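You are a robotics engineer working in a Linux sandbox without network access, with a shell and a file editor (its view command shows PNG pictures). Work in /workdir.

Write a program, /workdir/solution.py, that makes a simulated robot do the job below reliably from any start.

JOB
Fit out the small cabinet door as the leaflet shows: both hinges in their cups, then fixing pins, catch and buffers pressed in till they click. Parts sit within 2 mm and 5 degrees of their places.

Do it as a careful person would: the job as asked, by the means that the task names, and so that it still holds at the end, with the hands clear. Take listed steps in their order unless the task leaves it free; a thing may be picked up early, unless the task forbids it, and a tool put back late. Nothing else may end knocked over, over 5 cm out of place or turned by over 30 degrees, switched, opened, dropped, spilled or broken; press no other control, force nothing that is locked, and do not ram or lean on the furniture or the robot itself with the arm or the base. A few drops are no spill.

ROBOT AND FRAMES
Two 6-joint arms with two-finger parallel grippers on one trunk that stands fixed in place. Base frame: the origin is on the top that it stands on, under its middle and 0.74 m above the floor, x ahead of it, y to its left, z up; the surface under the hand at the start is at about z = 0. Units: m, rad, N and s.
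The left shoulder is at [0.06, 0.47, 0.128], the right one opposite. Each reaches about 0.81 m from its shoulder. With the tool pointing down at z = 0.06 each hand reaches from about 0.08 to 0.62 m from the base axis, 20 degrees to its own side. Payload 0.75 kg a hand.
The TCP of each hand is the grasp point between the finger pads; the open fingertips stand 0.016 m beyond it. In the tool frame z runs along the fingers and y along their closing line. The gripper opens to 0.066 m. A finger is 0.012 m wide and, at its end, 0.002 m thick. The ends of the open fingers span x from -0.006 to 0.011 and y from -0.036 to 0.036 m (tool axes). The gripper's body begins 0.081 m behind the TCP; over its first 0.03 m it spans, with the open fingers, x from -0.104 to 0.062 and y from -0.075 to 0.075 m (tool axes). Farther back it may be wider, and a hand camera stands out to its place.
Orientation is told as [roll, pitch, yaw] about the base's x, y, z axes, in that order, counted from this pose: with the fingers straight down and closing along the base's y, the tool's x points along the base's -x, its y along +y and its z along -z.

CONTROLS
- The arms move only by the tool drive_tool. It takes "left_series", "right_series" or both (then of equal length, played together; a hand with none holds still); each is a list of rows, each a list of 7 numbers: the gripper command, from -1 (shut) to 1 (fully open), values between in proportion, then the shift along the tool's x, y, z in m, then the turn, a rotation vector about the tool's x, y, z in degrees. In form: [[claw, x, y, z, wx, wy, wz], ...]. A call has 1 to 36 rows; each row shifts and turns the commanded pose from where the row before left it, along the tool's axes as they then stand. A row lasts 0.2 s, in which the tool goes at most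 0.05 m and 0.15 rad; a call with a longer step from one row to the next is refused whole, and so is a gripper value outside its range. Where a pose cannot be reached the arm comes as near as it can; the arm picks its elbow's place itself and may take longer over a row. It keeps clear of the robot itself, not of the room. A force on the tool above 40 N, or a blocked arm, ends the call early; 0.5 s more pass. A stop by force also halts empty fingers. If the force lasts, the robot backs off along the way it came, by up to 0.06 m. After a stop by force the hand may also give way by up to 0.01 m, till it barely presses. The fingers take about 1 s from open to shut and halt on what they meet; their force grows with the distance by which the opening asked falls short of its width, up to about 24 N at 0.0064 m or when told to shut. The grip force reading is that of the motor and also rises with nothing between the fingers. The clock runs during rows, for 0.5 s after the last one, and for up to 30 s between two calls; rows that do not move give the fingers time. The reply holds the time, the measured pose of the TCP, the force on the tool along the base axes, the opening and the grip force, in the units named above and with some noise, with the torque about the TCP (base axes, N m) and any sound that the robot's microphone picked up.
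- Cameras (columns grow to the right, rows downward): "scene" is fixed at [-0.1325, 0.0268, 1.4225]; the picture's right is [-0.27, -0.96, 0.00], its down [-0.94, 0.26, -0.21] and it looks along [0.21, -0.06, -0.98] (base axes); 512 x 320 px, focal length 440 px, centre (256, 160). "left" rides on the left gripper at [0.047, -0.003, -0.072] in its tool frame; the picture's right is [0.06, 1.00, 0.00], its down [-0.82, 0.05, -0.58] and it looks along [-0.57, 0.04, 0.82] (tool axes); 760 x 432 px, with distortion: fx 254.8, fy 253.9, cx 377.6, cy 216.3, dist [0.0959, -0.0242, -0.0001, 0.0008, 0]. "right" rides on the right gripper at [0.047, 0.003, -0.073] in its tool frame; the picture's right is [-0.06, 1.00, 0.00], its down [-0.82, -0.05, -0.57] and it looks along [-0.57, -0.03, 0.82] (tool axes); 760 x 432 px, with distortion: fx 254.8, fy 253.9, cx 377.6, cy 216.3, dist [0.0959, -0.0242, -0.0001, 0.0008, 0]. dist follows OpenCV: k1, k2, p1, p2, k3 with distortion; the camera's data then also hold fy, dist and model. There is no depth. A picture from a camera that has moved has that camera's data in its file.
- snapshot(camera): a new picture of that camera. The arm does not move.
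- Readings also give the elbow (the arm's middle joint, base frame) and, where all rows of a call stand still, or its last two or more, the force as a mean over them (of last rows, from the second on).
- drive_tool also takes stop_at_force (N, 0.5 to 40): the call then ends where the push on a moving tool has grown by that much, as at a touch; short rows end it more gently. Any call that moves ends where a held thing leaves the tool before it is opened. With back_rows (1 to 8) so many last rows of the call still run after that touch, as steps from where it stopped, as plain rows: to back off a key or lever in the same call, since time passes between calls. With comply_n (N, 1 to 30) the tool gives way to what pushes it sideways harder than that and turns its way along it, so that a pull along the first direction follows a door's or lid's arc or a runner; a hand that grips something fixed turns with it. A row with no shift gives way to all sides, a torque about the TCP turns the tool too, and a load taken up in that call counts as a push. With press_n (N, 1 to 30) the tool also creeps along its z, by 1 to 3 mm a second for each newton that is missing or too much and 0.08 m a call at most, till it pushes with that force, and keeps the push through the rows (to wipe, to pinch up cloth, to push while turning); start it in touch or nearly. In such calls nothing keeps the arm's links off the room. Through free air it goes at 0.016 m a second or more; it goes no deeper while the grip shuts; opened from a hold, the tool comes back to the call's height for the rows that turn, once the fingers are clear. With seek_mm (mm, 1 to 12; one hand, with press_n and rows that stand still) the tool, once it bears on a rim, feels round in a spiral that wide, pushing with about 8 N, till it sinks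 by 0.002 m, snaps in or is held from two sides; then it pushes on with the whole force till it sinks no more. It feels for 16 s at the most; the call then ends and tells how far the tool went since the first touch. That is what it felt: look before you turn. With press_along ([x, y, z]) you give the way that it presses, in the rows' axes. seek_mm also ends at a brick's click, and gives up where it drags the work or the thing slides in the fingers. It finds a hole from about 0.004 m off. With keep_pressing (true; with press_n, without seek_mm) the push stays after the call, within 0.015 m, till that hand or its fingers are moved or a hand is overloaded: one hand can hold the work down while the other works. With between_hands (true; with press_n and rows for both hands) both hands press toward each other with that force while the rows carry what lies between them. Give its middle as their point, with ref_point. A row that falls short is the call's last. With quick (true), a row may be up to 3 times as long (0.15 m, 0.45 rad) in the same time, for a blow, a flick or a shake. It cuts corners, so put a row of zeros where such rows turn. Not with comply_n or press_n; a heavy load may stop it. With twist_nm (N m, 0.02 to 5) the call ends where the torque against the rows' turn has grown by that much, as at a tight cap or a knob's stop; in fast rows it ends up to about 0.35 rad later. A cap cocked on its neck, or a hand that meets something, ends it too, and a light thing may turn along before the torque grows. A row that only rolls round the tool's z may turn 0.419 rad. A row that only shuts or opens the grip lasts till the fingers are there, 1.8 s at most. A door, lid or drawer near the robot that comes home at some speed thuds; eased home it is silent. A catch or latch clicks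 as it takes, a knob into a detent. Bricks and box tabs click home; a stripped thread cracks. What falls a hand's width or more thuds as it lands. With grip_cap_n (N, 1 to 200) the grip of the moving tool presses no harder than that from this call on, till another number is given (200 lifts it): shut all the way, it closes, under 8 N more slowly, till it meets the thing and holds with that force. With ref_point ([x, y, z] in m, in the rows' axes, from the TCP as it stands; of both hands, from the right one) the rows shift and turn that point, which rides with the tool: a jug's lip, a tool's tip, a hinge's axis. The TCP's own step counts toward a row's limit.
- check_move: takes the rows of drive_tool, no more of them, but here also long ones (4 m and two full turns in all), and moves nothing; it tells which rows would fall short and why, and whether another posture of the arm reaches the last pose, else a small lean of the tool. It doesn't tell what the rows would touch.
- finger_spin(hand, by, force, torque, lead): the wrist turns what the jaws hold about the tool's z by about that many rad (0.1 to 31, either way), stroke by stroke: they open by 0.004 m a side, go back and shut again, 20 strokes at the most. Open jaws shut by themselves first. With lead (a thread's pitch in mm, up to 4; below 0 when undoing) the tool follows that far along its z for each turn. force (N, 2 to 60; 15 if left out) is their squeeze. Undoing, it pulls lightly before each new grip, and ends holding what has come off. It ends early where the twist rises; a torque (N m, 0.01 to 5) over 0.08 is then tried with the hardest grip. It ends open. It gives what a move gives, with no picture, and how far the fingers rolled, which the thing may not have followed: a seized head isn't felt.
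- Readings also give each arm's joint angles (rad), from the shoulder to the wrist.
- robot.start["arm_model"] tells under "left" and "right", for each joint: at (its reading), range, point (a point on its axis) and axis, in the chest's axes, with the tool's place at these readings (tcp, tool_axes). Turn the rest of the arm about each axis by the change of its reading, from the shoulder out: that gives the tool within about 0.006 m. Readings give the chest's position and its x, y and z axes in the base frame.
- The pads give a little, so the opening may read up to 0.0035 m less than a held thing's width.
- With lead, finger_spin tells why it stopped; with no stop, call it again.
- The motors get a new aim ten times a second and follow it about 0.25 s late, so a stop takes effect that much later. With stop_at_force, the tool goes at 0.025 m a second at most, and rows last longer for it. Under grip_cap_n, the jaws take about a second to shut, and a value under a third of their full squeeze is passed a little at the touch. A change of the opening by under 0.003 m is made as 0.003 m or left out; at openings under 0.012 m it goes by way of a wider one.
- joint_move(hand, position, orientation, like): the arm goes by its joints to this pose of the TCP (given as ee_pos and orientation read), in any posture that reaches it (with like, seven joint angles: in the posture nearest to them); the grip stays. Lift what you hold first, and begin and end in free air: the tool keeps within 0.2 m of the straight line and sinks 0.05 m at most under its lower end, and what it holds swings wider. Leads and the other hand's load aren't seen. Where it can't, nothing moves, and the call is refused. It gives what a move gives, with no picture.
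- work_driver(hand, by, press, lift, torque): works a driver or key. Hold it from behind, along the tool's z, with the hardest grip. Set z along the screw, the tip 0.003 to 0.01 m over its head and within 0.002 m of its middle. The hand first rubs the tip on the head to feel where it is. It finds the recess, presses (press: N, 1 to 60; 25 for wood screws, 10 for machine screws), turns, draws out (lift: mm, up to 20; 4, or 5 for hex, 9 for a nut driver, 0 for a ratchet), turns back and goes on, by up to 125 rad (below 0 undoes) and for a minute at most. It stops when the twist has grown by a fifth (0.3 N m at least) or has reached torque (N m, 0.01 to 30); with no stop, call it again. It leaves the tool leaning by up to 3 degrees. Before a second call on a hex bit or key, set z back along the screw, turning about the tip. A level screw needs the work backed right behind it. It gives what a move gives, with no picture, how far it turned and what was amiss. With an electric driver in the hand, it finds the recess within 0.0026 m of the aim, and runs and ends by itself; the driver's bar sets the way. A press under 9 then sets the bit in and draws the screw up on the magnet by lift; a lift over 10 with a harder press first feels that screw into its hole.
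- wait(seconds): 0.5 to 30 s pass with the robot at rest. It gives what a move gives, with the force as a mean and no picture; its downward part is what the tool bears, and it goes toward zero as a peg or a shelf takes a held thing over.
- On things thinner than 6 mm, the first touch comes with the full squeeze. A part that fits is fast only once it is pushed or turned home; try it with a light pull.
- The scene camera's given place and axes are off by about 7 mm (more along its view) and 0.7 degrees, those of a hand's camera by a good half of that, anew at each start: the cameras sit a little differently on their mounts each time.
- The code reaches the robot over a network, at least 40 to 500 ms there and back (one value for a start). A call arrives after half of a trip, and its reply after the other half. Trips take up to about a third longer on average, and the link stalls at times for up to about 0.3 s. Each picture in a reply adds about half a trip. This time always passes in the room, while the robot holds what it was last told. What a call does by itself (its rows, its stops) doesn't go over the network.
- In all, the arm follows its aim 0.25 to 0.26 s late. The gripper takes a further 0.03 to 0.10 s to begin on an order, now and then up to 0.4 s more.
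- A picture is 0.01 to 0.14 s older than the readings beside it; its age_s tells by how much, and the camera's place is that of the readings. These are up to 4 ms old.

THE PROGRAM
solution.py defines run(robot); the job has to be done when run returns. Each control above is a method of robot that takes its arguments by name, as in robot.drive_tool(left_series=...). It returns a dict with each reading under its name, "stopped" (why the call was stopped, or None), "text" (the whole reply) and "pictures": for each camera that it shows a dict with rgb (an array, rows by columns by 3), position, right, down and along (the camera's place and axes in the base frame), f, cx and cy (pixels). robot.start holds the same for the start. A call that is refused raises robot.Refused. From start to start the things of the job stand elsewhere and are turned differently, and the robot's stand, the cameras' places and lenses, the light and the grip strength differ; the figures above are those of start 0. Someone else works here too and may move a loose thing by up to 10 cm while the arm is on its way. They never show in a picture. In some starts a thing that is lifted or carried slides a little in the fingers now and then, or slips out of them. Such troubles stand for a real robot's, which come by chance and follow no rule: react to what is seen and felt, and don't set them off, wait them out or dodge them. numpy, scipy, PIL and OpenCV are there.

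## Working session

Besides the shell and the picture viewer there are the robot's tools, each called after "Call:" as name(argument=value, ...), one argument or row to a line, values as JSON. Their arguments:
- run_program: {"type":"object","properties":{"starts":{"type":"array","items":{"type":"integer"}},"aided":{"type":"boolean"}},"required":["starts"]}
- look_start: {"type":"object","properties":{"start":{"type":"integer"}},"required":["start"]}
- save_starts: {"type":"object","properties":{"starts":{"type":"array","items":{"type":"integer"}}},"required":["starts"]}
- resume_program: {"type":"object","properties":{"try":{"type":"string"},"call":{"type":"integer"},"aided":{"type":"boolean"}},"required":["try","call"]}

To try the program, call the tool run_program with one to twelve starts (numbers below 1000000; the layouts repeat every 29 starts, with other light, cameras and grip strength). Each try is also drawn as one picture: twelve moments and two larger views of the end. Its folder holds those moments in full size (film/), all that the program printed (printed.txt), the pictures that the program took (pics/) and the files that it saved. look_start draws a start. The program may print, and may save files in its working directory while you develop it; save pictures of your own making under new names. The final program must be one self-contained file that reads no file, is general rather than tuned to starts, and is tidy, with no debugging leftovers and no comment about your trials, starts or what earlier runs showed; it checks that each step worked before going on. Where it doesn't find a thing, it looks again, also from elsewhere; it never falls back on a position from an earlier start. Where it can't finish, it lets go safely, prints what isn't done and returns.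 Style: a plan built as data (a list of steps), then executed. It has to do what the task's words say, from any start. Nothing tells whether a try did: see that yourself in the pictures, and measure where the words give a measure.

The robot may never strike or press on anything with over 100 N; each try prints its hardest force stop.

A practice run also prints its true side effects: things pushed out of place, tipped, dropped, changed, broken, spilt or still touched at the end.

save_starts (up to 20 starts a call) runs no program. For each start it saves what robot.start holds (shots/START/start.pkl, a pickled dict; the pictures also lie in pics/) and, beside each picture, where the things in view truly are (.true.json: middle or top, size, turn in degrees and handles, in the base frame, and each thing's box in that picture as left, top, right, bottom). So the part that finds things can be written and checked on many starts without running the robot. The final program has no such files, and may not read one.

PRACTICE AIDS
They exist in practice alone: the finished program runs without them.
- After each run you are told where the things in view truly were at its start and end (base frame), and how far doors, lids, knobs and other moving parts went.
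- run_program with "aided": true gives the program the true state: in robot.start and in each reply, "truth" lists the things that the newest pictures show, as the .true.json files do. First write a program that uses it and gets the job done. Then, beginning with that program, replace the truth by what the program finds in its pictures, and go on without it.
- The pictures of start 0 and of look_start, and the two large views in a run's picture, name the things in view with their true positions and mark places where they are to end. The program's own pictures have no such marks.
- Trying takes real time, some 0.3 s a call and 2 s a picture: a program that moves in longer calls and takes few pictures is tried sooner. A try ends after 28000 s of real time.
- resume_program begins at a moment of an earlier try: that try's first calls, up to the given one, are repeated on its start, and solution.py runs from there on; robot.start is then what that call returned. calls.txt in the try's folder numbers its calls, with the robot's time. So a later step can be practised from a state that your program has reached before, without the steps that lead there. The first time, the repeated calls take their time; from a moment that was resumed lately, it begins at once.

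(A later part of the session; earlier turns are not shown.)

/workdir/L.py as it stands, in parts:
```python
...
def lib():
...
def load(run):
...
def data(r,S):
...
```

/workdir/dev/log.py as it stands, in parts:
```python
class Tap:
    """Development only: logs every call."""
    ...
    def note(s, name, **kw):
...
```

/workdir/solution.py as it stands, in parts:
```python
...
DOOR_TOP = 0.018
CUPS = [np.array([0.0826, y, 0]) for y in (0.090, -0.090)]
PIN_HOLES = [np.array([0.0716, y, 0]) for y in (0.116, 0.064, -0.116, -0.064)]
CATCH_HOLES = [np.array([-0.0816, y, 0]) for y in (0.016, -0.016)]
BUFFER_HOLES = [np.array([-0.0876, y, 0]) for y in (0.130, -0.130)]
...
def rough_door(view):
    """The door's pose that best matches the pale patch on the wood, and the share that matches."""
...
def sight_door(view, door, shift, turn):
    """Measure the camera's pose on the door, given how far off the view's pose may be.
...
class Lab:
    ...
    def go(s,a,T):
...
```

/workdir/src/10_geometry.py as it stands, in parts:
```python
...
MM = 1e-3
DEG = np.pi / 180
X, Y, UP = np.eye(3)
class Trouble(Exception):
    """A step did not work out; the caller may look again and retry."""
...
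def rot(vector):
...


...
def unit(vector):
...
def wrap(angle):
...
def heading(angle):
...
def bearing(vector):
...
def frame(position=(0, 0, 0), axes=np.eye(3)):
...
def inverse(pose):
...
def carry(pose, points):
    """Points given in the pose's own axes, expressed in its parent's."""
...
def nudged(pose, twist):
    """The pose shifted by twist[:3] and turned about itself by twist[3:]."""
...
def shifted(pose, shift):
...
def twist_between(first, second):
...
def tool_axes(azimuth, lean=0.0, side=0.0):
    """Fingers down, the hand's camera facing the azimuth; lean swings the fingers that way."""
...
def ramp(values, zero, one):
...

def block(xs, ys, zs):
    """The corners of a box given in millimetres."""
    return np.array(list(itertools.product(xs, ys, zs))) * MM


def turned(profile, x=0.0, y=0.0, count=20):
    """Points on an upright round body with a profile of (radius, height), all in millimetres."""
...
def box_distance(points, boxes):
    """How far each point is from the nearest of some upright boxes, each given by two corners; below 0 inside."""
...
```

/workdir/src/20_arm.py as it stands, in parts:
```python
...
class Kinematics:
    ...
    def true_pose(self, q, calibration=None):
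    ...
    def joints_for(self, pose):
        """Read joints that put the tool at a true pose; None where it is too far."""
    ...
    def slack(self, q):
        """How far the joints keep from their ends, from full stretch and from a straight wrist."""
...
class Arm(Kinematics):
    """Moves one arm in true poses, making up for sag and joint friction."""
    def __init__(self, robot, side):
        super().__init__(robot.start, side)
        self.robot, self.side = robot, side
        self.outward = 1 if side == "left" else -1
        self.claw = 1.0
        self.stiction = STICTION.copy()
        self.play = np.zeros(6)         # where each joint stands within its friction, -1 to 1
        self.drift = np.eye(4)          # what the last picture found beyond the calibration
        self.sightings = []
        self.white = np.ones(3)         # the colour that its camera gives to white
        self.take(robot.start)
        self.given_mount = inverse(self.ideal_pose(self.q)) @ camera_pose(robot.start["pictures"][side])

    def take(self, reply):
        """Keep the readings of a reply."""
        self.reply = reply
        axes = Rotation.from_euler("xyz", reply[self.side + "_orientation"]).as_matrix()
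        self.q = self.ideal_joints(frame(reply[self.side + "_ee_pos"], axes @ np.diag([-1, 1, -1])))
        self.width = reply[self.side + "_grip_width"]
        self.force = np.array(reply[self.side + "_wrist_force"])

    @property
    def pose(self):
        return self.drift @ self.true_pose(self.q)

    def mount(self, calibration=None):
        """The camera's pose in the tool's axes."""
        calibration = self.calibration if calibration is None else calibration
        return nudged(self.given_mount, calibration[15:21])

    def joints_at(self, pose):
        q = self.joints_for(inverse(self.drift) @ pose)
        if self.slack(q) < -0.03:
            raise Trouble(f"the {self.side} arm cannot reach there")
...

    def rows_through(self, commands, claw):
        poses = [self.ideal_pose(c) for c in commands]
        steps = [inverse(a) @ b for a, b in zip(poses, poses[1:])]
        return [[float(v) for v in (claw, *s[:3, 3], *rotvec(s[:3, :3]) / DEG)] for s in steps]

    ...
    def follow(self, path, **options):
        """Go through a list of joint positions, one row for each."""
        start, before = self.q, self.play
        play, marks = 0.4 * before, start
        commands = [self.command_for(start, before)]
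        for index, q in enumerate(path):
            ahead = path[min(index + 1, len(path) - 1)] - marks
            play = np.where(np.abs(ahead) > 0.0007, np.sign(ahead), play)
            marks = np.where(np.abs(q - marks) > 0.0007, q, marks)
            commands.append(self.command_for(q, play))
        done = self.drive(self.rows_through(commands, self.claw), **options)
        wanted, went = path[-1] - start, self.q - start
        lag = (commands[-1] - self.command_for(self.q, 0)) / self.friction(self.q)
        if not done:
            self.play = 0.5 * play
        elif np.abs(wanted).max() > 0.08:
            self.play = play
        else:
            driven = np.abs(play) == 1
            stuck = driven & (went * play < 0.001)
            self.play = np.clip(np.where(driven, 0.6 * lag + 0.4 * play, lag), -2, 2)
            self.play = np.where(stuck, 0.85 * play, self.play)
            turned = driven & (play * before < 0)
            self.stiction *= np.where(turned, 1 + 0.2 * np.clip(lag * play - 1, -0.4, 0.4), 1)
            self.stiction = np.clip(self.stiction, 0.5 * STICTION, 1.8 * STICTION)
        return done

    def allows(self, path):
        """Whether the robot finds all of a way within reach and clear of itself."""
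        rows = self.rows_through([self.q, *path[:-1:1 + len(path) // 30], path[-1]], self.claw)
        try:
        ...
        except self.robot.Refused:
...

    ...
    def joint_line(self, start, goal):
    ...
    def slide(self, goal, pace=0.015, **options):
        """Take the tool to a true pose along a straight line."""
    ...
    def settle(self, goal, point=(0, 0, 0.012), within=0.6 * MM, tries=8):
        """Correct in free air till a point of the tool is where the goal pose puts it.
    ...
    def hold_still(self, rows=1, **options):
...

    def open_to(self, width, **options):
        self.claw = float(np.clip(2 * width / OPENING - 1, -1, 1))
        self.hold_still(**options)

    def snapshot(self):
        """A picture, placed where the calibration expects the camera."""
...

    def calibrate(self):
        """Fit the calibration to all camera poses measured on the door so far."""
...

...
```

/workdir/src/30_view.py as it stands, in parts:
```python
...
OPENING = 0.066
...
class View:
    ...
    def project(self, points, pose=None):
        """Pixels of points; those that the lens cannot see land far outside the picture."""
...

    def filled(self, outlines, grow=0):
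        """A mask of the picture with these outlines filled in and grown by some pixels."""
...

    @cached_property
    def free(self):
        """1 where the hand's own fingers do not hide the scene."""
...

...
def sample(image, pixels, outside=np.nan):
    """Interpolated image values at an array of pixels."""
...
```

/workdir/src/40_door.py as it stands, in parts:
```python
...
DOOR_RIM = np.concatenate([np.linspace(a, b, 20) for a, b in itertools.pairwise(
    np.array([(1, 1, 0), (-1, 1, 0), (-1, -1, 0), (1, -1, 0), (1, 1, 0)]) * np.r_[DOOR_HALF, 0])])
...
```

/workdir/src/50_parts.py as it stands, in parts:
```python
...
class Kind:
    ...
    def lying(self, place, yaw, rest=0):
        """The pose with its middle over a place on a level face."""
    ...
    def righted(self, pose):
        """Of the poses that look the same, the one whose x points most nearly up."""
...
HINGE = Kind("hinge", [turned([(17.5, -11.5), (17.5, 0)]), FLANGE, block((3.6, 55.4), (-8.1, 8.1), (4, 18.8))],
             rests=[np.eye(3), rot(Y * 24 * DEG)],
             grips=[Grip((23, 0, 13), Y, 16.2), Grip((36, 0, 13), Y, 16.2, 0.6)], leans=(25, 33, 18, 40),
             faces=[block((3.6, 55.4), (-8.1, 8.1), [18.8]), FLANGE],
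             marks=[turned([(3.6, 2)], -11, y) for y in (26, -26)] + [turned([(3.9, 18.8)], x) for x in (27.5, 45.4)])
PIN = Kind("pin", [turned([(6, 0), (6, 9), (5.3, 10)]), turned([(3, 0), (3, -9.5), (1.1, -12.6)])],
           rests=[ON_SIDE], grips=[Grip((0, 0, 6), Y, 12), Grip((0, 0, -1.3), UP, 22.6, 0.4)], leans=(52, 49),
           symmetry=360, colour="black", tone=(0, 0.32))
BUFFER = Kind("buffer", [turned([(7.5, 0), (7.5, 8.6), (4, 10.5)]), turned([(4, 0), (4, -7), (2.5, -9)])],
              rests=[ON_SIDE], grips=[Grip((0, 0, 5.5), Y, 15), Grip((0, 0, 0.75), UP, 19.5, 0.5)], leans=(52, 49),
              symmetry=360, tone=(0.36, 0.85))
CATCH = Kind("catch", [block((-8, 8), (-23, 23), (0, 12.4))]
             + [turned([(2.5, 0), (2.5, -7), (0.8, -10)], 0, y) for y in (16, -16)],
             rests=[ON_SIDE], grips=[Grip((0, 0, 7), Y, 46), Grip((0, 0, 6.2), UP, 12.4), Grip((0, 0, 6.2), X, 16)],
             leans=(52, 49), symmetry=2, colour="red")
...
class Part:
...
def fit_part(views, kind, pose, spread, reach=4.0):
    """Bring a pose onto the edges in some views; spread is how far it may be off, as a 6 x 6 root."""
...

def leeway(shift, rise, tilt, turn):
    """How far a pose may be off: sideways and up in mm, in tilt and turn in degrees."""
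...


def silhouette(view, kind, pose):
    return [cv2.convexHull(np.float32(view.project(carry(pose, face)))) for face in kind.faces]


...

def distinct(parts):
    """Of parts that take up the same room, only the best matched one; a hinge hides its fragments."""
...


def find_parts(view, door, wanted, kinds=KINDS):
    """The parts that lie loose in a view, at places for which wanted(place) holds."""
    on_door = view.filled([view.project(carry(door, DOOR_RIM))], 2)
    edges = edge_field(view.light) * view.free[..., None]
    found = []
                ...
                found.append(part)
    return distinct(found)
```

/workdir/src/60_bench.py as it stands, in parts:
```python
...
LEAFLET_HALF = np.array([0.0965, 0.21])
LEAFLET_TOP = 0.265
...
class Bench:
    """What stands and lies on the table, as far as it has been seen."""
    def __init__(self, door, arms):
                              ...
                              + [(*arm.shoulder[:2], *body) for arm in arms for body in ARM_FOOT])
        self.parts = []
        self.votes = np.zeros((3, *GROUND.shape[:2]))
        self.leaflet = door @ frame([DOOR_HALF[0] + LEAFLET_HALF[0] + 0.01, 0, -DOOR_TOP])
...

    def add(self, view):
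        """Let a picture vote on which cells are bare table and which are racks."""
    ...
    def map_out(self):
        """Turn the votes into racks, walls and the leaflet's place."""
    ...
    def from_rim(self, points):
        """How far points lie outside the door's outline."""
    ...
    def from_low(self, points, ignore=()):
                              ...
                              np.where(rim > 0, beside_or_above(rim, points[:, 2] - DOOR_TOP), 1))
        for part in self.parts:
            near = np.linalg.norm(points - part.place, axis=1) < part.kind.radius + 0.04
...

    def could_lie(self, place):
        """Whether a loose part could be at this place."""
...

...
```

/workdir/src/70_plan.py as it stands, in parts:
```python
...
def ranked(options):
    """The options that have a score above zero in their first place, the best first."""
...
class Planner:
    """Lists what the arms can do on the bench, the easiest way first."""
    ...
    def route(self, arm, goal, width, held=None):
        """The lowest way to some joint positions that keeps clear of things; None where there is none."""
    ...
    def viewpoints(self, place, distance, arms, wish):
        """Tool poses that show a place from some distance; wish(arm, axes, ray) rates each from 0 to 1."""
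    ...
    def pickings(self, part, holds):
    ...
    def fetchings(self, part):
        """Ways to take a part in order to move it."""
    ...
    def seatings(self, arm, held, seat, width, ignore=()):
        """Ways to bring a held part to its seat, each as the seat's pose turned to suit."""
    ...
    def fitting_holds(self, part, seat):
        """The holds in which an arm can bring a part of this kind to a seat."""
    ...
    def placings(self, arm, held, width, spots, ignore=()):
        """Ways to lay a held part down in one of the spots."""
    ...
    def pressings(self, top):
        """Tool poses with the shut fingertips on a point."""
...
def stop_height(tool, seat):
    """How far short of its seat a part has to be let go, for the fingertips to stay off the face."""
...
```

```bash
cd /workdir; python3 - <<'E'
p='src/30_view.py'; s=open(p).read()
s=s.replace('''    @cached_property
    def free(self):''','''    def around(self, points):
        """The outline of a convex body, from those of its points that are in front of the camera."""
        ahead = points[(points - self.pose[:3, 3]) @ self.pose[:3, 2] > 0.01]
        return cv2.convexHull(np.float32(self.project(ahead))) if len(ahead) else np.zeros((1, 1, 2))

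    @cached_property
    def free(self):''')
open(p,'w').write(s)

p='src/50_parts.py'; s=open(p).read()
i=s.index("def distinct(parts)"); j=s.index("def find_parts")
s=s[:i]+'''def best_first(parts):
    """Parts by how well they match; a hinge comes before the small parts that its pieces resemble."""
    return sorted(parts, key=lambda part: -part.match - 0.3 * (part.kind is HINGE))


def distinct(parts):
    """Of parts that take up the same room, only the first."""
    def clash(first, second):
        return (np.linalg.norm((first.place - second.place)[:2]) < 0.009
                or box_distance(carry(inverse(first.pose), second.place[None]), first.kind.boxes)[0] < 0.004)

    kept = []
    for part in parts:
        if not any(clash(other, part) for other in kept):
            kept.append(part)
    return kept


def levelled(part, level):
    """The part lying flat on a level face where it nearly does; else None."""
    for rest in part.kind.rests:
        tilt = np.cross(part.pose[:3, :3] @ rest[2], UP)
        pose = nudged(part.pose, np.r_[0, 0, 0, tilt])
        pose = shifted(pose, part.place - carry(pose, part.kind.middle))
        gap = Part(part.kind, pose).bottom - level
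        if np.linalg.norm(tilt) * part.kind.radius < 0.0025 and abs(gap) < 0.0025:
            return shifted(pose, -UP * gap)
    return None


'''+s[j:]
s=s.replace("    return distinct(found)","    return distinct(best_first(found))")
s=s.replace("    on_door = view.filled([view.project(carry(door, DOOR_RIM))], 2)\n","    on_door = view.filled([view.around(carry(door, DOOR_RIM))], 2)\n")
open(p,'w').write(s)

p='src/60_bench.py'; s=open(p).read()
s=s.replace('''    def could_lie(self''','''    def bodies(self):
        """The leaflet and the robot's fixed pieces, each as points on a convex body."""
        heights = np.linspace(0, 1, 12)
        leaflet = np.array([(side * (1 - up) * LEAFLET_HALF[0], y * LEAFLET_HALF[1], up * LEAFLET_TOP)
                            for side in (1, -1) for y in np.linspace(-1, 1, 9) for up in heights])
        return [carry(self.leaflet, leaflet)] + [turned([(radius, min(top, 400) * up) for up in heights], x, y)
                                                 for x, y, radius, top in self.posts / MM]

    def could_lie(self''')
s=s.replace("        self.parts = []\n","        self.loose, self.fitted = [], []\n")
s=s.replace("for part in self.parts:","for part in self.loose + self.fitted:")
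open(p,'w').write(s)

p='src/20_arm.py'; s=open(p).read()
s=s.replace("        self.claw = 1.0\n","        self.opening = OPENING          # as asked for\n        self.held = None                # the part in its fingers, in the tool's axes\n")
s=s.replace('''    def mount(self, calibration=None):''','''    @property
    def claw(self):
        return float(np.clip(2 * self.opening / OPENING - 1, -1, 1))

    def mount(self, calibration=None):''')
s=s.replace('''    def open_to(self, width, **options):
        self.claw = float(np.clip(2 * width / OPENING - 1, -1, 1))
        self.hold_still(**options)
''','''    def open_to(self, width):
        self.opening = width
        self.hold_still()
''')
s=s.replace("def rows_through(self, commands, claw):","def rows_through(self, commands):").replace("for v in (claw, *s[:3, 3]","for v in (self.claw, *s[:3, 3]").replace("self.rows_through(commands, self.claw)","self.rows_through(commands)").replace("path[-1]], self.claw)","path[-1]])")
open(p,'w').write(s)
E
cat > src/80_eyes.py <<'E'


# ---------------------------------------------------------------- moving and looking

# Poses from which the left hand sights the door to calibrate itself; the right one mirrors them.
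# Each is a place, then azimuth, lean, side lean and roll in degrees.
CALIBRATION_POSES = [((0.25, 0.17, 0.22), 50, 0, 0, 0), ((0.27, 0.08, 0.13), 62, -12, 0, 0),
                     ((0.25, 0.04, 0.12), 60, 30, 0, 0), ((0.30, 0.05, 0.13), 60, 0, 0, -70),
                     ((0.24, 0.04, 0.13), 60, 10, -25, 40), ((0.30, 0.05, 0.13), 55, 10, 25, 0),
                     ((0.27, -0.02, 0.15), 60, 35, 0, 150), ((0.27, 0.02, 0.11), 60, 15, 0, -120)]
# Places that each hand looks at to survey its half of the table: distance from its shoulder, degrees inward.
SURVEY_PLACES = [(0.28, 5), (0.17, 15), (0.17, 80), (0.28, 45), (0.28, 85), (0.40, 82), (0.52, 76),
                 (0.40, 45), (0.50, 32), (0.52, 8), (0.40, 8)]
DOOR_WHITE = block(np.linspace(-70, 50, 7), np.linspace(-100, 100, 9), [0])


class Eyes:
    """Takes the hands around the bench and keeps track of what their cameras show."""

    def __init__(self, robot):
        self.arms = [Arm(robot, side) for side in ("left", "right")]
        self.bench = self.planner = None
        self.surveys = 0

    def park(self, arm):
        goal = frame([0.30, arm.outward * 0.40, 0.23], tool_axes(-arm.outward * 10 * DEG))
        if np.linalg.norm(twist_between(goal, arm.pose)) < 0.1:
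            return
        if self.bench is None:
            arm.follow(arm.joint_line(arm.q, arm.joints_at(goal)))
        elif not self.move(arm, goal):
            raise Trouble(f"the {arm.side} arm finds no way back")

    def move(self, arm, tool, opening=None, then=None):
        """Go to a pose, from which another can be reached; False, with nothing moved, where there is no way."""
        opening = arm.opening if opening is None else opening
        goals = [arm.joints_for(pose) for pose in (tool, tool if then is None else then)]
        if min(map(arm.slack, goals)) < -0.02:
            return False
        path = self.planner.route(arm, goals[0], arm.width if arm.held else min(opening, arm.width), arm.held)
        if path is None or not arm.allows(path + goals[1:]):
            return False
        arm.drift, arm.opening = np.eye(4), min(opening, arm.opening)
        if not arm.follow(path):
            raise Trouble(f"the {arm.side} arm was stopped on its way")
        if np.linalg.norm((tool - arm.pose)[:3, 3]) > 0.005:
            arm.slide(tool)
        if opening > arm.opening:
            arm.open_to(opening)
        return True

    def travel(self, arm, tool, opening=None, then=None):
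        """Move one arm, with the other out of its way."""
        self.park(self.arms[arm is self.arms[0]])
        return self.move(arm, tool, opening, then)

    def calibrate(self):
        """Find the door, and from views of it how each arm and its camera differ from their readings."""
        for arm in self.arms:
            self.park(arm)
        door = None
        for arm in self.arms:
            whites = []
            for place, azimuth, lean, side, roll in CALIBRATION_POSES:
                axes = tool_axes(-arm.outward * azimuth * DEG, lean * DEG, arm.outward * side * DEG)
                tool = frame(np.array(place) * [1, arm.outward, 1], axes @ rot(UP * arm.outward * roll * DEG))
                if arm.sightings:
                    tool = shifted(tool, (door[:3, 3] - X * 0.3) * [0.6, 0.5, 0])
                while arm.slack(arm.joints_for(tool)) < 0.02:
                    tool = shifted(tool, 0.01 * unit(arm.shoulder - tool[:3, 3]) * [1, 1, 0])
                arm.follow(arm.joint_line(arm.q, arm.joints_at(tool)))
                view = arm.snapshot()
                if not arm.sightings:
                    seen, share = rough_door(view)
                    if share < 0.4:
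                        continue
                    door = seen if door is None else door
                    view.pose = door @ inverse(seen) @ view.pose
                doubt = (8 * MM, 2.5 * DEG) if len(arm.sightings) < 3 else (4 * MM, 1.5 * DEG)
                view.pose, information, count = sight_door(view, door, *doubt)
                if count > 50:
                    arm.learn(view, information)
                    pixels = view.project(carry(door, DOOR_WHITE))
                    whites += list(sample(view.rgb, pixels[sample(view.free, pixels, 0) == 1]))
            self.park(arm)
            if len(arm.sightings) < 5:
                raise Trouble(f"the {arm.side} hand's camera cannot make out the door")
            arm.white = np.median([rgb / rgb.mean() for rgb in whites if 100 < rgb.min() and rgb.max() < 250], axis=0)
        self.bench = Bench(self.anchor(door), self.arms)
        self.planner = Planner(self.bench, self.arms)

    def anchor(self, door):
        """Shift the door, and all that was measured on it, till the shoulders stand where they should."""
        told = np.array([arm.shoulder for arm in self.arms])
        found = told + [arm.calibration[:3] for arm in self.arms]
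        turn = rot(UP * wrap(bearing(told[0] - told[1]) - bearing(found[0] - found[1])))
        change = frame((told.mean(axis=0) - turn @ found.mean(axis=0)) * [1, 1, 0], turn)
        for arm in self.arms:
            arm.sightings = [(q, change @ seen, root) for q, seen, root in arm.sightings]
            arm.calibrate()
        return change @ door

    def look(self, arm):
        """A picture; where it shows the door, that tells more exactly where the hand is."""
        view = arm.snapshot()
        parts = self.bench.fitted + self.bench.loose
        if arm.held:
            parts.append(Part(arm.held.kind, arm.true_pose(view.q) @ arm.held.pose))
        hidden = [view.around(carry(part.pose, solid)) for part in parts for solid in part.kind.solids]
        pose, _, count = sight_door(view, self.bench.door, 1.2 * MM, 0.25 * DEG, hidden)
        arm.drift = np.eye(4)
        if count >= 20 and self.bench.from_rim(arm.pose[:3, 3]) < 0.03:
            arm.drift, view.pose = pose @ inverse(view.pose), pose
        return view

    def look_at(self, place, distance, wish, arms=None):
        for _, arm, tool in self.planner.viewpoints(place, distance, arms or self.arms, wish)[:12]:
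            if self.travel(arm, tool, OPENING):
                return self.look(arm)
        return None

    def parts_in(self, view, near, reach):
        """The loose parts that a view shows within some reach of a place."""
        def wanted(place):
            return (np.linalg.norm(place - near) < reach and unit(place - view.pose[:3, 3])[2] < -0.55
                    and self.bench.could_lie(place))

        fitted = [carry(part.pose, solid) for part in self.bench.fitted for solid in part.kind.solids]
        view.free = view.free * (1 - view.filled([view.around(body) for body in self.bench.bodies() + fitted], 2))
        return find_parts(view, self.bench.door, wanted)

    def survey(self):
        """Look over the whole table, each time from other places, and list the loose parts anew."""
        farther, around = [(0, 0), (0.05, 18), (-0.04, -10)][self.surveys % 3]
        self.surveys += 1
        views = []
        for arm, (radius, angle) in itertools.product(self.arms, SURVEY_PLACES):
            outward = heading(-arm.outward * min(angle + around, 95) * DEG)
            place = arm.shoulder * [1, 1, 0] + (radius + farther) * outward
            view = self.look_at(place, 0.26, lambda _, axes, ray: ramp(-axes[:, 0] @ outward, 0.3, 1) * ray[2] ** 4, [arm])
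            if view:
                self.bench.add(view)
                views.append((view, place))
        self.bench.map_out()
        found = [part for view, place in views for part in self.parts_in(view, place, 0.3)]
        self.bench.loose = distinct(best_first(found))

    def close_view(self, place, distance, unlike=None, arms=None):
        """A look at a place from above or, given another view, from well beside that one."""
        def wish(arm, axes, ray):
            handy = 1 - 0.2 * np.linalg.norm(arm.pose[:3, 3] - place) - 0.02 * np.linalg.norm(axes - arm.pose[:3, :3])
            if unlike is None:
                return handy * ray[2] ** 4
            apart = np.arccos(np.clip(ray @ unit(place - unlike.pose[:3, 3]), -1, 1))
            return handy * ramp(apart, 10 * DEG, 35 * DEG) * ray[2] ** 2

        for farther in (0, 0.04, 0.09):
            view = self.look_at(place, distance + farther, wish, arms)
            if view:
                return view
        raise Trouble("no camera gets near enough")

    def inspect(self, part):
        """Look closely for a loose part where it was last seen, and around there; gives it as it lies now."""
        bench, kind = self.bench, part.kind
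        for distance in (0.125, 0.22, 0.125):
            view = self.close_view(part.place, distance + 1.2 * kind.radius)
            found = self.parts_in(view, part.place, 0.16)
            bench.loose = distinct(found + [other for other in bench.loose if other is not part])
            seen = min((other for other in found if other.kind is kind), default=None,
                       key=lambda other: np.linalg.norm(other.place - part.place))
            if seen and distance < 0.2 and np.linalg.norm(seen.place - part.place) < 0.03:
                return self.measure(seen, view)
            if seen is None and distance > 0.2:
                break
            part = seen or part
        raise Trouble(f"the {kind.name} is not where it was seen")

    def measure(self, part, view):
        """Fix a loose part's pose; off the door it may lean on something, which takes a second view."""
        kind, views = part.kind, [view]
        level = self.bench.level(part.place)
        if not level or part.match < 0.6:
            views.append(self.close_view(part.place, 0.125 + 1.2 * kind.radius, unlike=view))
            seen = fit_part(views, kind, part.pose, leeway(3, 4, 15, 8), 7)
            part.pose, part.match = kind.righted(seen.pose), seen.match
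        flat = levelled(part, level)
        if flat is not None:
            seen = fit_part(views, kind, flat, leeway(2, 0.1, 0.3, 6), 3)
            part.pose, part.match = seen.pose, seen.match
        if part.match < 0.35:
            self.bench.loose.remove(part)
            raise Trouble(f"what looked like a {kind.name} is none")
        return part
E
cat > src/90_work.py <<'E'


# ---------------------------------------------------------------- the work

@dataclass(eq=False)
class Step:
    name: str
    kind: Kind
    seat: np.ndarray        # in the door's axes
    part: Part = None       # what has been put there


def make_plan():
    """The leaflet's steps, in its order."""
    return ([Step(f"hinge {n}", HINGE, frame(cup)) for n, cup in enumerate(CUPS, 1)]
            + [Step(f"fixing pin {n}", PIN, frame(hole + UP * 0.002)) for n, hole in enumerate(PIN_HOLES, 1)]
            + [Step("catch", CATCH, frame(np.mean(CATCH_HOLES, axis=0)))]
            + [Step(f"buffer {n}", BUFFER, frame(hole)) for n, hole in enumerate(BUFFER_HOLES, 1)])


class Fitter(Eyes):
    """Carries out the steps."""

    def __init__(self, robot):
        super().__init__(robot)
        self.snags = []         # places at which a part could not be taken

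    def snags_at(self, part):
        return sum(np.linalg.norm(place - part.place) < 0.015 for place in self.snags)

    def find(self, kind):
        """A loose part of this kind: one that is on the door already, else the clearest."""
        if not any(part.kind is kind for part in self.bench.loose):
            self.survey()
        parts = [part for part in self.bench.loose if part.kind is kind]
        if not parts:
            raise Trouble(f"no loose {kind.name} is to be seen")
        return self.inspect(max(parts, key=lambda part: part.match + (self.bench.level(part.place) > 0)
                                - 0.4 * self.snags_at(part)))

    def lower(self, arm, goal, pace=0.004):
        """Go down to a pose with care; gives how far over it the hand has ended."""
        arm.slide(goal, pace, stop_at_force=22)
        self.check_grip(arm)
        return arm.pose[2, 3] - goal[2, 3]

    def rise(self, arm, height=0.03):
        goal = shifted(arm.pose, UP * height)
        arm.slide(goal, 0.008)
        if goal[2, 3] - arm.pose[2, 3] > 0.006:
            arm.slide(goal)
        self.check_grip(arm)

    def check_grip(self, arm):
        """Where the held part has gone from the fingers, it is to be looked for under them."""
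        if arm.held and arm.width < 0.004:
            kind, place, arm.held = arm.held.kind, arm.pose[:3, 3] * [1, 1, 0], None
            self.bench.loose.append(Part(kind, kind.lying(place + UP * self.bench.level(place), 0), 1.0))
            raise Trouble(f"the {kind.name} slipped out of the fingers")

    def pick(self, part, holds):
        """Take a part in the first of the holds that the arm gets to."""
        skipped = 3 * self.snags_at(part) % max(len(holds), 1)
        self.snags.append(part.place)
        for hold in (holds[skipped:] + holds[:skipped])[:20]:
            if self.travel(hold.arm, shifted(hold.tool(part), UP * HOVER), hold.opening, hold.tool(part)):
                break
        else:
            raise Trouble(f"no hand gets at the {part.kind.name}")
        arm = hold.arm
        doubt = leeway(1, 0.7, 1, 3) if self.bench.level(part.place) else leeway(2.5, 1, 2, 5)
        seen = fit_part([self.look(arm)], part.kind, part.pose, doubt, 8)
        if seen.match < 0.35:
            raise Trouble(f"the {part.kind.name} has moved")
        part.pose = seen.pose
        tool = hold.tool(part)
        arm.settle(shifted(tool, UP * (HOVER - 0.006)), within=1.2 * MM, tries=2)
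        blocked = self.lower(arm, shifted(tool, UP * 0.004)) > 0.004
        if not blocked:
            arm.settle(shifted(tool, UP * 0.003), within=0.8 * MM, tries=3)
            blocked = self.lower(arm, tool) > 0.0015 and self.lower(arm, tool) > 0.0025
        if blocked:
            raise Trouble(f"something keeps the fingers from the {part.kind.name}")
        arm.open_to(0)
        if not -0.004 < arm.width - hold.grip.width * MM < 0.002:
            raise Trouble(f"the fingers did not close on the {part.kind.name} as they should")
        arm.held = hold.held(part)
        arm.held.pose = shifted(arm.held.pose, (inverse(arm.pose) @ tool)[:3, 3] * [1, 0, 1])
        self.bench.loose.remove(part)
        self.rise(arm)
        self.snags.pop()
        return arm

    def look_in_hand(self, arm):
        """See where the hand is over the door, and how the part sits in its fingers."""
        view, held = self.look(arm), arm.held
        tool = view.pose @ inverse(view.mount)
        doubt = np.kron(np.eye(2), tool[:3, :3]) @ np.diag([2 * MM, 0.8 * MM, 2 * MM, 1 * DEG, 3 * DEG, 1 * DEG])
        seen = fit_part([view], held.kind, tool @ held.pose, doubt, 8)
        if seen.match > 0.25:
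            held.pose = inverse(tool) @ seen.pose
        return seen.match

    def let_go(self, arm):
        """Open a little and rise; gives the part as it was left."""
        part = Part(arm.held.kind, arm.pose @ arm.held.pose, 1.0)
        arm.held = None
        arm.open_to(arm.width + 0.001 + 2 * RELEASE_GAP)
        self.rise(arm)
        return part

    def lay_down(self, arm, spots):
        """Lay the held part on the door, in the best of the spots that the arm gets to."""
        for _, spot in self.planner.placings(arm, arm.held, arm.width, spots)[:12]:
            tool = spot @ inverse(arm.held.pose)
            if self.travel(arm, shifted(tool, UP * HOVER), then=tool):
                break
        else:
            raise Trouble(f"the {arm.held.kind.name} cannot be laid on the door")
        self.look_in_hand(arm)
        tool = shifted(tool, UP * (DOOR_TOP - Part(arm.held.kind, tool @ arm.held.pose).bottom))
        self.lower(arm, shifted(tool, UP * 0.0005))
        part = self.let_go(arm)
        self.bench.loose.append(part)
        return part

    def stage(self, part, fitting_holds):
        """Move a part onto the door, turned so that a hand can take it to fit it."""
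        spots = self.planner.spots(part, fitting_holds)
        options = [(0, None)]
        for score, hold in self.planner.fetchings(part)[:30]:
            if score > max(option[0] for option in options) or len(options) < 5:
                ways = self.planner.placings(hold.arm, hold.held(part), hold.grip.width * MM, spots, [part])
                options.append((score * min(ways[0][0], 1) ** 0.5 if ways else 0, hold))
        return self.lay_down(self.pick(part, [hold for _, hold in ranked(options)]), spots)

    def insert(self, arm, seat):
        """Set the held part into its hole as far as it goes freely, and let go."""
        kind = arm.held.kind

        def tool(height):
            return shifted(goal, UP * height) @ inverse(arm.held.pose)

        for _, goal in self.planner.seatings(arm, arm.held, seat, arm.width)[:8]:
            if self.travel(arm, tool(kind.depth + 0.012), then=tool(0)):
                break
        else:
            raise Trouble(f"the {kind.name} cannot be brought to its place")
        for attempt in range(5):
            aim = 0.0012 * heading(attempt * 2.1) * (attempt > 1)
            for height in (0.004, 0.003):
                self.look_in_hand(arm)
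                arm.settle(shifted(tool(kind.depth + height), aim), carry(arm.held.pose, -UP * kind.depth))
            if self.lower(arm, shifted(tool(kind.depth - 0.006), aim), 0.002) < 0.003:
                break
            arm.slide(tool(kind.depth + 0.006), 0.004)
        else:
            raise Trouble(f"the {kind.name} does not find its hole")
        self.lower(arm, shifted(tool(stop_height(tool(0), goal)), aim), 0.002)
        return Part(kind, goal, self.let_go(arm).match)

    def press(self, part):
        """Push a part home with the shut fingertips."""
        top = carry(part.pose, UP * part.kind.top)
        for _, arm, tool in self.planner.pressings(top)[:12]:
            if self.travel(arm, shifted(tool, UP * 0.03), 0.0, tool):
                break
        else:
            raise Trouble(f"no hand gets over the {part.kind.name}")
        self.look(arm)
        arm.slide(shifted(tool, UP * 0.014))
        self.look(arm)
        arm.settle(shifted(tool, UP * 0.012), (0.003, 0, 0.016))
        self.lower(arm, shifted(tool, UP * 0.003), 0.002)
        arm.hold_still(10, press_n=25, press_along=[float(v) for v in -arm.pose[2, :3]])
        left = arm.pose[2, 3] - tool[2, 3]
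        self.rise(arm)
        return left

    def fit(self, step):
        seat = self.bench.door @ step.seat
        part = self.find(step.kind)
        holds = self.planner.fitting_holds(part, seat)
        for _ in range(3):
            ways = self.planner.pickings(part, [hold for _, hold in holds]) if self.bench.level(part.place) else []
            ways = ranked((ease * dict(map(reversed, holds))[hold], hold) for ease, hold in ways if ease > 0.2)
            if ways:
                break
            part = self.inspect(self.stage(part, holds))
        else:
            raise Trouble(f"the {step.kind.name} does not come to lie right")
        step.part = self.insert(self.pick(part, [hold for _, hold in ways]), seat)
        self.bench.fitted.append(step.part)
        if step.kind is not HINGE:
            self.press(step.part)

    def recover(self):
        """Get each hand empty and up from the table."""
        for arm in self.arms:
            try:
                if not arm.held and arm.opening == 0 and arm.width > 0.004:
                    arm.open_to(arm.width + 2 * RELEASE_GAP)
                self.check_grip(arm)
            except Trouble:
                pass
            if arm.pose[2, 3] < 0.07:
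                self.rise(arm)
            if arm.held:
                self.lay_down(arm, self.planner.spots(arm.held, []))


def run(robot):
    fitter, plan = Fitter(robot), make_plan()
    fitter.calibrate()
    fitter.survey()
    for step in plan:
        for attempt in range(4):
            try:
                fitter.fit(step)
                break
            except Trouble as trouble:
                print(f"{step.name}: {trouble}")
                fitter.recover()
                if step.part:
                    break
    for arm in fitter.arms:
        fitter.park(arm)
E
python3 - <<'E'
p='/workdir/src/20_arm.py'; s=open(p).read()
s=s.replace('''    def calibrate(self):''','''    def learn(self, view, information):
        """Add a camera pose that was measured on the door to the calibration."""
        doubt = np.linalg.inv(information + np.eye(6)) + leeway(0.3, 0.3, 0.07, 0.07) ** 2
        self.sightings.append((view.q, view.pose, np.linalg.cholesky(np.linalg.inv(doubt)).T))
        self.calibrate()

    def calibrate(self):''')
open(p,'w').write(s)
p='/workdir/src/50_parts.py'; s=open(p).read()
i=s.index("def leeway"); j=s.index("def silhouette")
lw=s[i:j]; s=s[:i]+s[j:]; open(p,'w').write(s)
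p='/workdir/src/10_geometry.py'; s=open(p).read()
s=s.replace("def block(",lw+"def block("); open(p,'w').write(s)
E
cat > dev/trace.py <<'E'


def _install():
    import functools, time, traceback
    G = globals(); ctx = dict(robot=None, depth=0, fitter=None, stack=[])
    out = open('trace.txt', 'w')
    def now():
        f = ctx['fitter']
        return max(a.reply['t'] for a in f.arms) if f and hasattr(f, 'arms') else 0
    def say(*a):
        print(f"{ctx['robot'].n:4d} {now():6.0f} " + ' ' * ctx['depth'], *a, file=out); out.flush()
    def mm(v): return '[' + ' '.join(f'{x * 1000:.1f}' for x in v) + ']'
    def show(x):
        if isinstance(x, Part): return f"{x.kind.name}@{mm(x.place)} m{x.match:.2f} yaw{bearing(x.pose[:3, 1]) / DEG - 90:.0f} zx{np.round(x.pose[2, :3], 2).tolist()}"
        if isinstance(x, Hold): return f"hold({x.arm.side} {x.grip.centre} w{x.grip.width} f{x.flip} l{x.lean / DEG:.0f} g{x.gap * 1000:.1f})"
        if isinstance(x, Arm): return f"{x.side}{mm(x.pose[:3, 3])} w{x.width * 1000:.1f} F{x.force.round(1).tolist()}"
        if isinstance(x, (Step, Kind)): return x.name
        if isinstance(x, (list, tuple)): return f"<{len(x)}:{show(x[0]) if len(x) else ''}{' ' + show(x[1]) if isinstance(x, tuple) and len(x) > 1 else ''}>"
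        if isinstance(x, np.ndarray): return mm(x[:3, 3]) + f" az{bearing(-x[:3, 0]) / DEG:.0f} t{np.arccos(min(1, abs(x[2, 2]))) / DEG:.0f}" if x.shape == (4, 4) else mm(x) if x.shape == (3,) else 'arr'
        if isinstance(x, float): return f'{x:.4f}'
        return '' if x is None or callable(x) or isinstance(x, View) else str(x)
    def traced(cls, name, brief=False):
        f = getattr(cls, name)
        @functools.wraps(f)
        def g(self, *a, **k):
            head = f"{name}({', '.join(map(show, a))})"
            if not brief: say(head)
            ctx['depth'] += 1; ctx['stack'].append(name); t0 = time.time()
            try: r = f(self, *a, **k)
            except Trouble as e:
                ctx['depth'] -= 1; ctx['stack'].pop(); say('!!', head if brief else name, e); raise
            ctx['depth'] -= 1; ctx['stack'].pop()
            extra = show(a[0]) if a and isinstance(a[0], Arm) and cls is not Planner else show(self) if cls is Arm else f'{time.time() - t0:.1f}s' if cls is Planner else ''
            if brief or r is not None: say(head if brief else name, '->', show(r), extra)
            return r
        setattr(cls, name, g)
    for n in 'calibrate survey inspect measure pick lay_down stage insert press fit recover push check'.split():
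        if hasattr(Fitter, n): traced(Fitter, n)
    for n in 'lower look_in_hand let_go'.split(): traced(Fitter, n, True)
    for n in 'fetchings fitting_holds spots pressings'.split(): traced(Planner, n, True)
    traced(Arm, 'settle', True)
    init = Eyes.__init__
    def new_init(self, robot): ctx['fitter'] = self; init(self, robot)
    Eyes.__init__ = new_init
    look = Eyes.look
    def new_look(self, arm):
        v = look(self, arm); ctx['view'] = ctx['robot'].n; v.n = ctx['robot'].n
        ctx['robot'].note('view', side=arm.side, tag='/'.join(ctx['stack'][-2:]), pose=v.pose, q=v.q, mount=v.mount, width=v.width, white=arm.white, drift=arm.drift,
                          door=self.bench.door, held=arm.held and (arm.held.kind.name, arm.held.pose), fitted=[(p.kind.name, p.pose) for p in self.bench.fitted])
        if 'survey' not in ctx['stack']: say('look', show(arm), 'drift', mm(twist_between(arm.true_pose(arm.q), arm.pose)[:3]))
        return v
    Eyes.look = new_look
    move = Eyes.move
    def new_move(self, arm, tool, *a, **k):
        n = ctx['robot'].n; t0 = time.time(); ok = move(self, arm, tool, *a, **k)
        if not ok: say('no way', arm.side, show(tool), 'refused' if ctx['robot'].n > n else 'route', f'{time.time() - t0:.1f}s')
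        elif ctx['stack'][-1:] not in (['survey'],): say('moved', arm.side, show(tool))
        return ok
    Eyes.move = new_move
    fit = G['fit_part']
    def new_fit(views, kind, pose, *a, **k):
        r = fit(views, kind, pose, *a, **k)
        if not ctx.get('finding'):
            ctx['robot'].note('fit', views=[v.n for v in views], kind=kind.name, before=pose, after=r.pose, match=r.match, tag='/'.join(ctx['stack'][-2:]))
            d = twist_between(pose, r.pose); say('fit', show(r), 'moved', mm(r.place - carry(pose, kind.middle)), np.round(d[3:] / DEG, 1).tolist())
        return r
    G['fit_part'] = new_fit
    find = G['find_parts']
    def new_find(view, *a, **k):
        ctx['finding'] = True; r = find(view, *a, **k); ctx['finding'] = False
        ctx['robot'].note('found', view=view.n, parts=[(p.kind.name, p.pose, p.match) for p in r])
        if 'survey' not in ctx['stack']: say('found', '; '.join(map(show, r)))
        return r
    G['find_parts'] = new_find
    survey = Fitter.survey
    def new_survey(self):
        survey(self); b = self.bench
        for p in b.loose: say('  loose', show(p))
        ctx['robot'].note('bench', door=b.door, leaflet=b.leaflet, racks=b.from_racks.astype(np.float16), walls=b.from_walls.astype(np.float16),
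                          loose=[(p.kind.name, p.pose, p.match) for p in b.loose], cal=[a.calibration for a in self.arms], white=[a.white for a in self.arms])
    Fitter.survey = new_survey
    drive = Arm.drive
    def new_drive(self, rows, **o):
        ok = drive(self, rows, **o)
        odd = [l for l in self.reply['text'].split('\n') if not l.startswith(('t:', 'left_', 'right_', 'chest', 'left joints', 'right joints'))]
        if not ok or odd or 'press_n' in o: say('drive', len(rows), o.get('press_n', ''), ok, show(self), odd)
        return ok
    Arm.drive = new_drive
    plain = G['run']
    def run(robot):
        ctx['robot'] = Tap(robot)
        try: G.get('experiment', plain)(ctx['robot'])
        except Exception: say(traceback.format_exc()); raise
    G['run'] = run; G['say'] = say; G['show'] = show
_install()
E
cat > mk.sh <<'E'
#!/bin/sh
# dev build: library + logging (+ optional experiment); "final" builds the plain program
cd /workdir
if [ "$1" = final ]; then cat src/*.py > solution.py; else cat src/*.py dev/log.py $1 dev/trace.py > solution.py; fi
python3 -c "import ast;ast.parse(open('solution.py').read())" && wc -l solution.py
E
chmod +x mk.sh; ./mk.sh; python3 -m pyflakes solution.py 2>&1 | head
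cat > an15.py <<'E'
from L import *
import time,pickle,sys
S=lib(); DEG=S.DEG
st=pickle.load(open('shots/0/start.pkl','rb'))
class R: start=st
arms=[S.Arm(R,s) for s in('left','right')]
for r in [int(a) for a in sys.argv[1:]]:
    V,door,T=data(r,S); B=S.Bench(door,arms)
    for v in V:
        if v.tag=='survey': B.add(v)
    B.map_out(); P=S.Planner(B,arms); print('layout',r,door[:2,3],B.leaflet[:2,3])
    for step in S.make_plan():
        t0=time.time(); part=S.Part(step.kind,step.kind.lying(np.array([0.3,-0.4,0]),0)); seat=door@step.seat
        H=P.fitting_holds(part,seat); t1=time.time(); sp=P.spots(part,H); t2=time.time()
        w=[]
        if H:
            h=H[0][1]; w=P.seatings(h.arm,h.held(part),seat,h.grip.width/1000); T_=w[0][1]@S.inverse(h.held(part).pose)
        B.fitted.append(S.Part(step.kind,seat)); pr=P.pressings(S.carry(seat,S.UP*step.kind.top)) if step.kind is not S.HINGE else []
        print(' ',step.name,[(round(float(s),2),h.arm.side[0],round(h.lean/DEG)) for s,h in H[:3]],'n',len(w),'az',H and round(S.bearing(-T_[:3,0])/DEG),'spots',round(sp[0][0],2),sum(s>0.5 for s,_ in sp),'press',pr and (round(pr[0][0],2),pr[0][1].side[0],round(np.arccos(-pr[0][2][2,2])/DEG)),f'{t1-t0:.1f} {t2-t1:.1f} {time.time()-t2:.1f}')
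E
python3 an15.py 0 7 9 11 18
```

```text
1718 solution.py
python3.13: No module named pyflakes
layout 0 [0.28 0.03] [0.56 0.05]
  hinge 1 [(1.0, 'l', 25), (0.9, 'l', 33), (0.81, 'l', 18)] n 1 az 0 spots 1.31 139 press [] 0.0 0.5 0.0
  hinge 2 [(1.0, 'r', 25), (0.9, 'r', 33), (0.86, 'l', 33)] n 1 az 0 spots 1.31 104 press [] 0.0 0.5 0.0
  fixing pin 1 [(0.87, 'l', 52), (0.78, 'l', 49), (0.75, 'r', 52)] n 14 az 90 spots 0.98 32 press (np.float64(1.0), 'l', 0) 0.1 0.3 0.4
  fixing pin 2 [(0.86, 'r', 52), (0.85, 'l', 52), (0.77, 'l', 49)] n 6 az -135 spots 0.97 55 press (np.float64(1.0), 'l', 0) 0.1 0.3 0.4
  fixing pin 3 [(0.87, 'r', 52), (0.85, 'l', 52), (0.78, 'r', 49)] n 15 az -45 spots 0.98 47 press (np.float64(1.0), 'r', 0) 0.1 0.3 0.4
  fixing pin 4 [(0.86, 'l', 52), (0.85, 'r', 52), (0.77, 'l', 49)] n 7 az 135 spots 0.97 45 press (np.float64(1.0), 'r', 0) 0.1 0.3 0.4
  catch [(0.85, 'l', 52), (0.85, 'r', 52), (0.54, 'r', 49)] n 1 az 0 spots 1.12 43 press (np.float64(0.88), 'l', 12) 0.0 0.3 0.4
  buffer 1 [(0.85, 'l', 52), (0.85, 'r', 52), (0.77, 'l', 49)] n 11 az 90 spots 1.12 47 press (np.float64(1.0), 'l', 0) 0.1 0.3 0.3
  buffer 2 [(0.85, 'r', 52), (0.85, 'l', 52), (0.77, 'r', 49)] n 12 az -75 spots 1.12 47 press (np.float64(0.88), 'r', 12) 0.1 0.3 0.3
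layout 7 [ 0.33 -0.03] [ 0.57 -0.08]
  hinge 1 [(1.0, 'l', 25), (0.9, 'l', 33), (0.81, 'l', 18)] n 1 az 0 spots 1.31 116 press [] 0.0 0.4 0.0
  hinge 2 [(1.0, 'r', 25), (0.9, 'r', 33), (0.73, 'r', 40)] n 1 az 0 spots 1.31 153 press [] 0.0 0.5 0.0
  fixing pin 1 [(0.87, 'l', 52), (0.85, 'r', 52), (0.78, 'l', 49)] n 12 az 90 spots 0.98 55 press (np.float64(1.0), 'l', 0) 0.1 0.3 0.3
  fixing pin 2 [(0.86, 'l', 52), (0.86, 'r', 52), (0.77, 'r', 49)] n 9 az -135 spots 0.97 53 press (np.float64(1.0), 'l', 0) 0.1 0.3 0.4
  fixing pin 3 [(0.87, 'r', 52), (0.85, 'l', 52), (0.77, 'r', 49)] n 11 az -90 spots 0.98 50 press (np.float64(1.0), 'r', 0) 0.1 0.4 0.4
  fixing pin 4 [(0.86, 'r', 52), (0.86, 'l', 52), (0.77, 'r', 49)] n 10 az 135 spots 0.97 48 press (np.float64(1.0), 'r', 0) 0.1 0.4 0.4
  catch [(0.85, 'r', 52), (0.55, 'l', 52), (0.54, 'r', 49)] n 1 az 0 spots 1.12 43 press (np.float64(1.0), 'r', 0) 0.0 0.4 0.4
  buffer 1 [(0.85, 'l', 52), (0.85, 'r', 52), (0.77, 'l', 49)] n 14 az 60 spots 1.12 48 press (np.float64(1.0), 'l', 0) 0.1 0.4 0.4
  buffer 2 [(0.85, 'r', 52), (0.85, 'l', 52), (0.77, 'r', 49)] n 16 az -90 spots 1.12 47 press (np.float64(1.0), 'r', 0) 0.1 0.4 0.4
layout 9 [ 0.28 -0.07] [ 0.54 -0.07]
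  hinge 1 [(1.0, 'l', 25), (1.0, 'r', 25), (0.9, 'l', 33)] n 1 az 0 spots 1.31 195 press [] 0.0 0.5 0.0
  hinge 2 [(1.0, 'r', 25), (0.9, 'r', 33), (0.81, 'r', 18)] n 1 az 0 spots 1.31 164 press [] 0.0 0.6 0.0
  fixing pin 1 [(0.87, 'l', 52), (0.85, 'r', 52), (0.78, 'l', 49)] n 13 az 90 spots 0.98 52 press (np.float64(1.0), 'l', 0) 0.1 0.3 0.4
  fixing pin 2 [(0.86, 'r', 52), (0.85, 'l', 52), (0.77, 'r', 49)] n 8 az -135 spots 0.97 51 press (np.float64(1.0), 'l', 0) 0.1 0.3 0.4
  fixing pin 3 [(0.87, 'r', 52), (0.78, 'r', 49), (0.53, 'l', 49)] n 11 az -90 spots 0.98 41 press (np.float64(1.0), 'r', 0) 0.1 0.4 0.3
  fixing pin 4 [(0.86, 'r', 52), (0.85, 'l', 52), (0.77, 'r', 49)] n 10 az 135 spots 0.97 44 press (np.float64(1.0), 'r', 0) 0.1 0.3 0.4
  catch [(0.85, 'r', 52), (0.54, 'r', 49)] n 1 az 0 spots 1.12 39 press (np.float64(0.88), 'r', 12) 0.0 0.4 0.3
  buffer 1 [(0.85, 'l', 52), (0.85, 'r', 52), (0.77, 'l', 49)] n 11 az 45 spots 1.12 46 press (np.float64(0.88), 'l', 12) 0.1 0.3 0.3
  buffer 2 [(0.85, 'r', 52), (0.77, 'r', 49), (0.44, 'l', 49)] n 12 az -90 spots 1.12 44 press (np.float64(1.0), 'r', 0) 0.1 0.4 0.3
layout 11 [ 0.33 -0.03] [ 0.59 -0.08]
  hinge 1 [(1.0, 'l', 25), (0.9, 'l', 33), (0.73, 'l', 40)] n 1 az 0 spots 1.31 116 press [] 0.0 0.4 0.0
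  hinge 2 [(1.0, 'r', 25), (0.9, 'r', 33), (0.81, 'r', 18)] n 1 az 0 spots 1.31 153 press [] 0.0 0.5 0.0
  fixing pin 1 [(0.87, 'l', 52), (0.85, 'r', 52), (0.78, 'l', 49)] n 12 az 90 spots 0.98 55 press (np.float64(1.0), 'l', 0) 0.1 0.3 0.3
  fixing pin 2 [(0.86, 'l', 52), (0.86, 'r', 52), (0.77, 'r', 49)] n 9 az -135 spots 0.97 53 press (np.float64(1.0), 'l', 0) 0.1 0.3 0.3
  fixing pin 3 [(0.87, 'r', 52), (0.85, 'l', 52), (0.78, 'r', 49)] n 13 az -90 spots 0.98 50 press (np.float64(1.0), 'r', 0) 0.1 0.3 0.3
  fixing pin 4 [(0.86, 'r', 52), (0.86, 'l', 52), (0.77, 'r', 49)] n 11 az 135 spots 0.97 48 press (np.float64(1.0), 'r', 0) 0.1 0.3 0.3
  catch [(0.85, 'r', 52), (0.55, 'l', 52), (0.54, 'r', 49)] n 1 az 0 spots 1.12 43 press (np.float64(1.0), 'r', 0) 0.0 0.3 0.4
  buffer 1 [(0.85, 'l', 52), (0.85, 'r', 52), (0.77, 'l', 49)] n 14 az 60 spots 1.12 48 press (np.float64(1.0), 'l', 0) 0.1 0.3 0.3
  buffer 2 [(0.85, 'r', 52), (0.85, 'l', 52), (0.77, 'r', 49)] n 16 az -90 spots 1.12 47 press (np.float64(1.0), 'r', 0) 0.1 0.4 0.3
layout 18 [0.33 0.03] [0.56 0.11]
  hinge 1 [(1.0, 'l', 25), (0.9, 'l', 33), (0.73, 'l', 40)] n 1 az 0 spots 1.31 154 press [] 0.0 0.5 0.0
  hinge 2 [(1.0, 'r', 25), (0.9, 'r', 33), (0.73, 'r', 40)] n 1 az 0 spots 1.31 116 press [] 0.0 0.4 0.0
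  fixing pin 1 [(0.85, 'l', 52), (0.85, 'r', 52), (0.77, 'l', 49)] n 11 az -165 spots 0.96 49 press (np.float64(1.0), 'l', 0) 0.1 0.3 0.3
  fixing pin 2 [(0.86, 'l', 52), (0.86, 'r', 52), (0.77, 'l', 49)] n 10 az -135 spots 0.97 48 press (np.float64(1.0), 'l', 0) 0.1 0.3 0.3
  fixing pin 3 [(0.87, 'r', 52), (0.85, 'l', 52), (0.78, 'r', 49)] n 12 az -90 spots 0.98 45 press (np.float64(1.0), 'r', 0) 0.1 0.3 0.3
  fixing pin 4 [(0.86, 'r', 52), (0.86, 'l', 52), (0.77, 'l', 49)] n 9 az 135 spots 0.97 43 press (np.float64(1.0), 'r', 0) 0.1 0.3 0.3
  catch [(0.85, 'l', 52), (0.57, 'r', 52), (0.54, 'l', 49)] n 1 az 0 spots 1.12 40 press (np.float64(1.0), 'l', 0) 0.0 0.3 0.4
  buffer 1 [(0.85, 'l', 52), (0.85, 'r', 52), (0.77, 'l', 49)] n 16 az 90 spots 1.12 44 press (np.float64(1.0), 'l', 0) 0.1 0.4 0.3
  buffer 2 [(0.85, 'r', 52), (0.85, 'l', 52), (0.77, 'r', 49)] n 14 az -60 spots 1.12 43 press (np.float64(1.0), 'r', 0) 0.1 0.4 0.4
```

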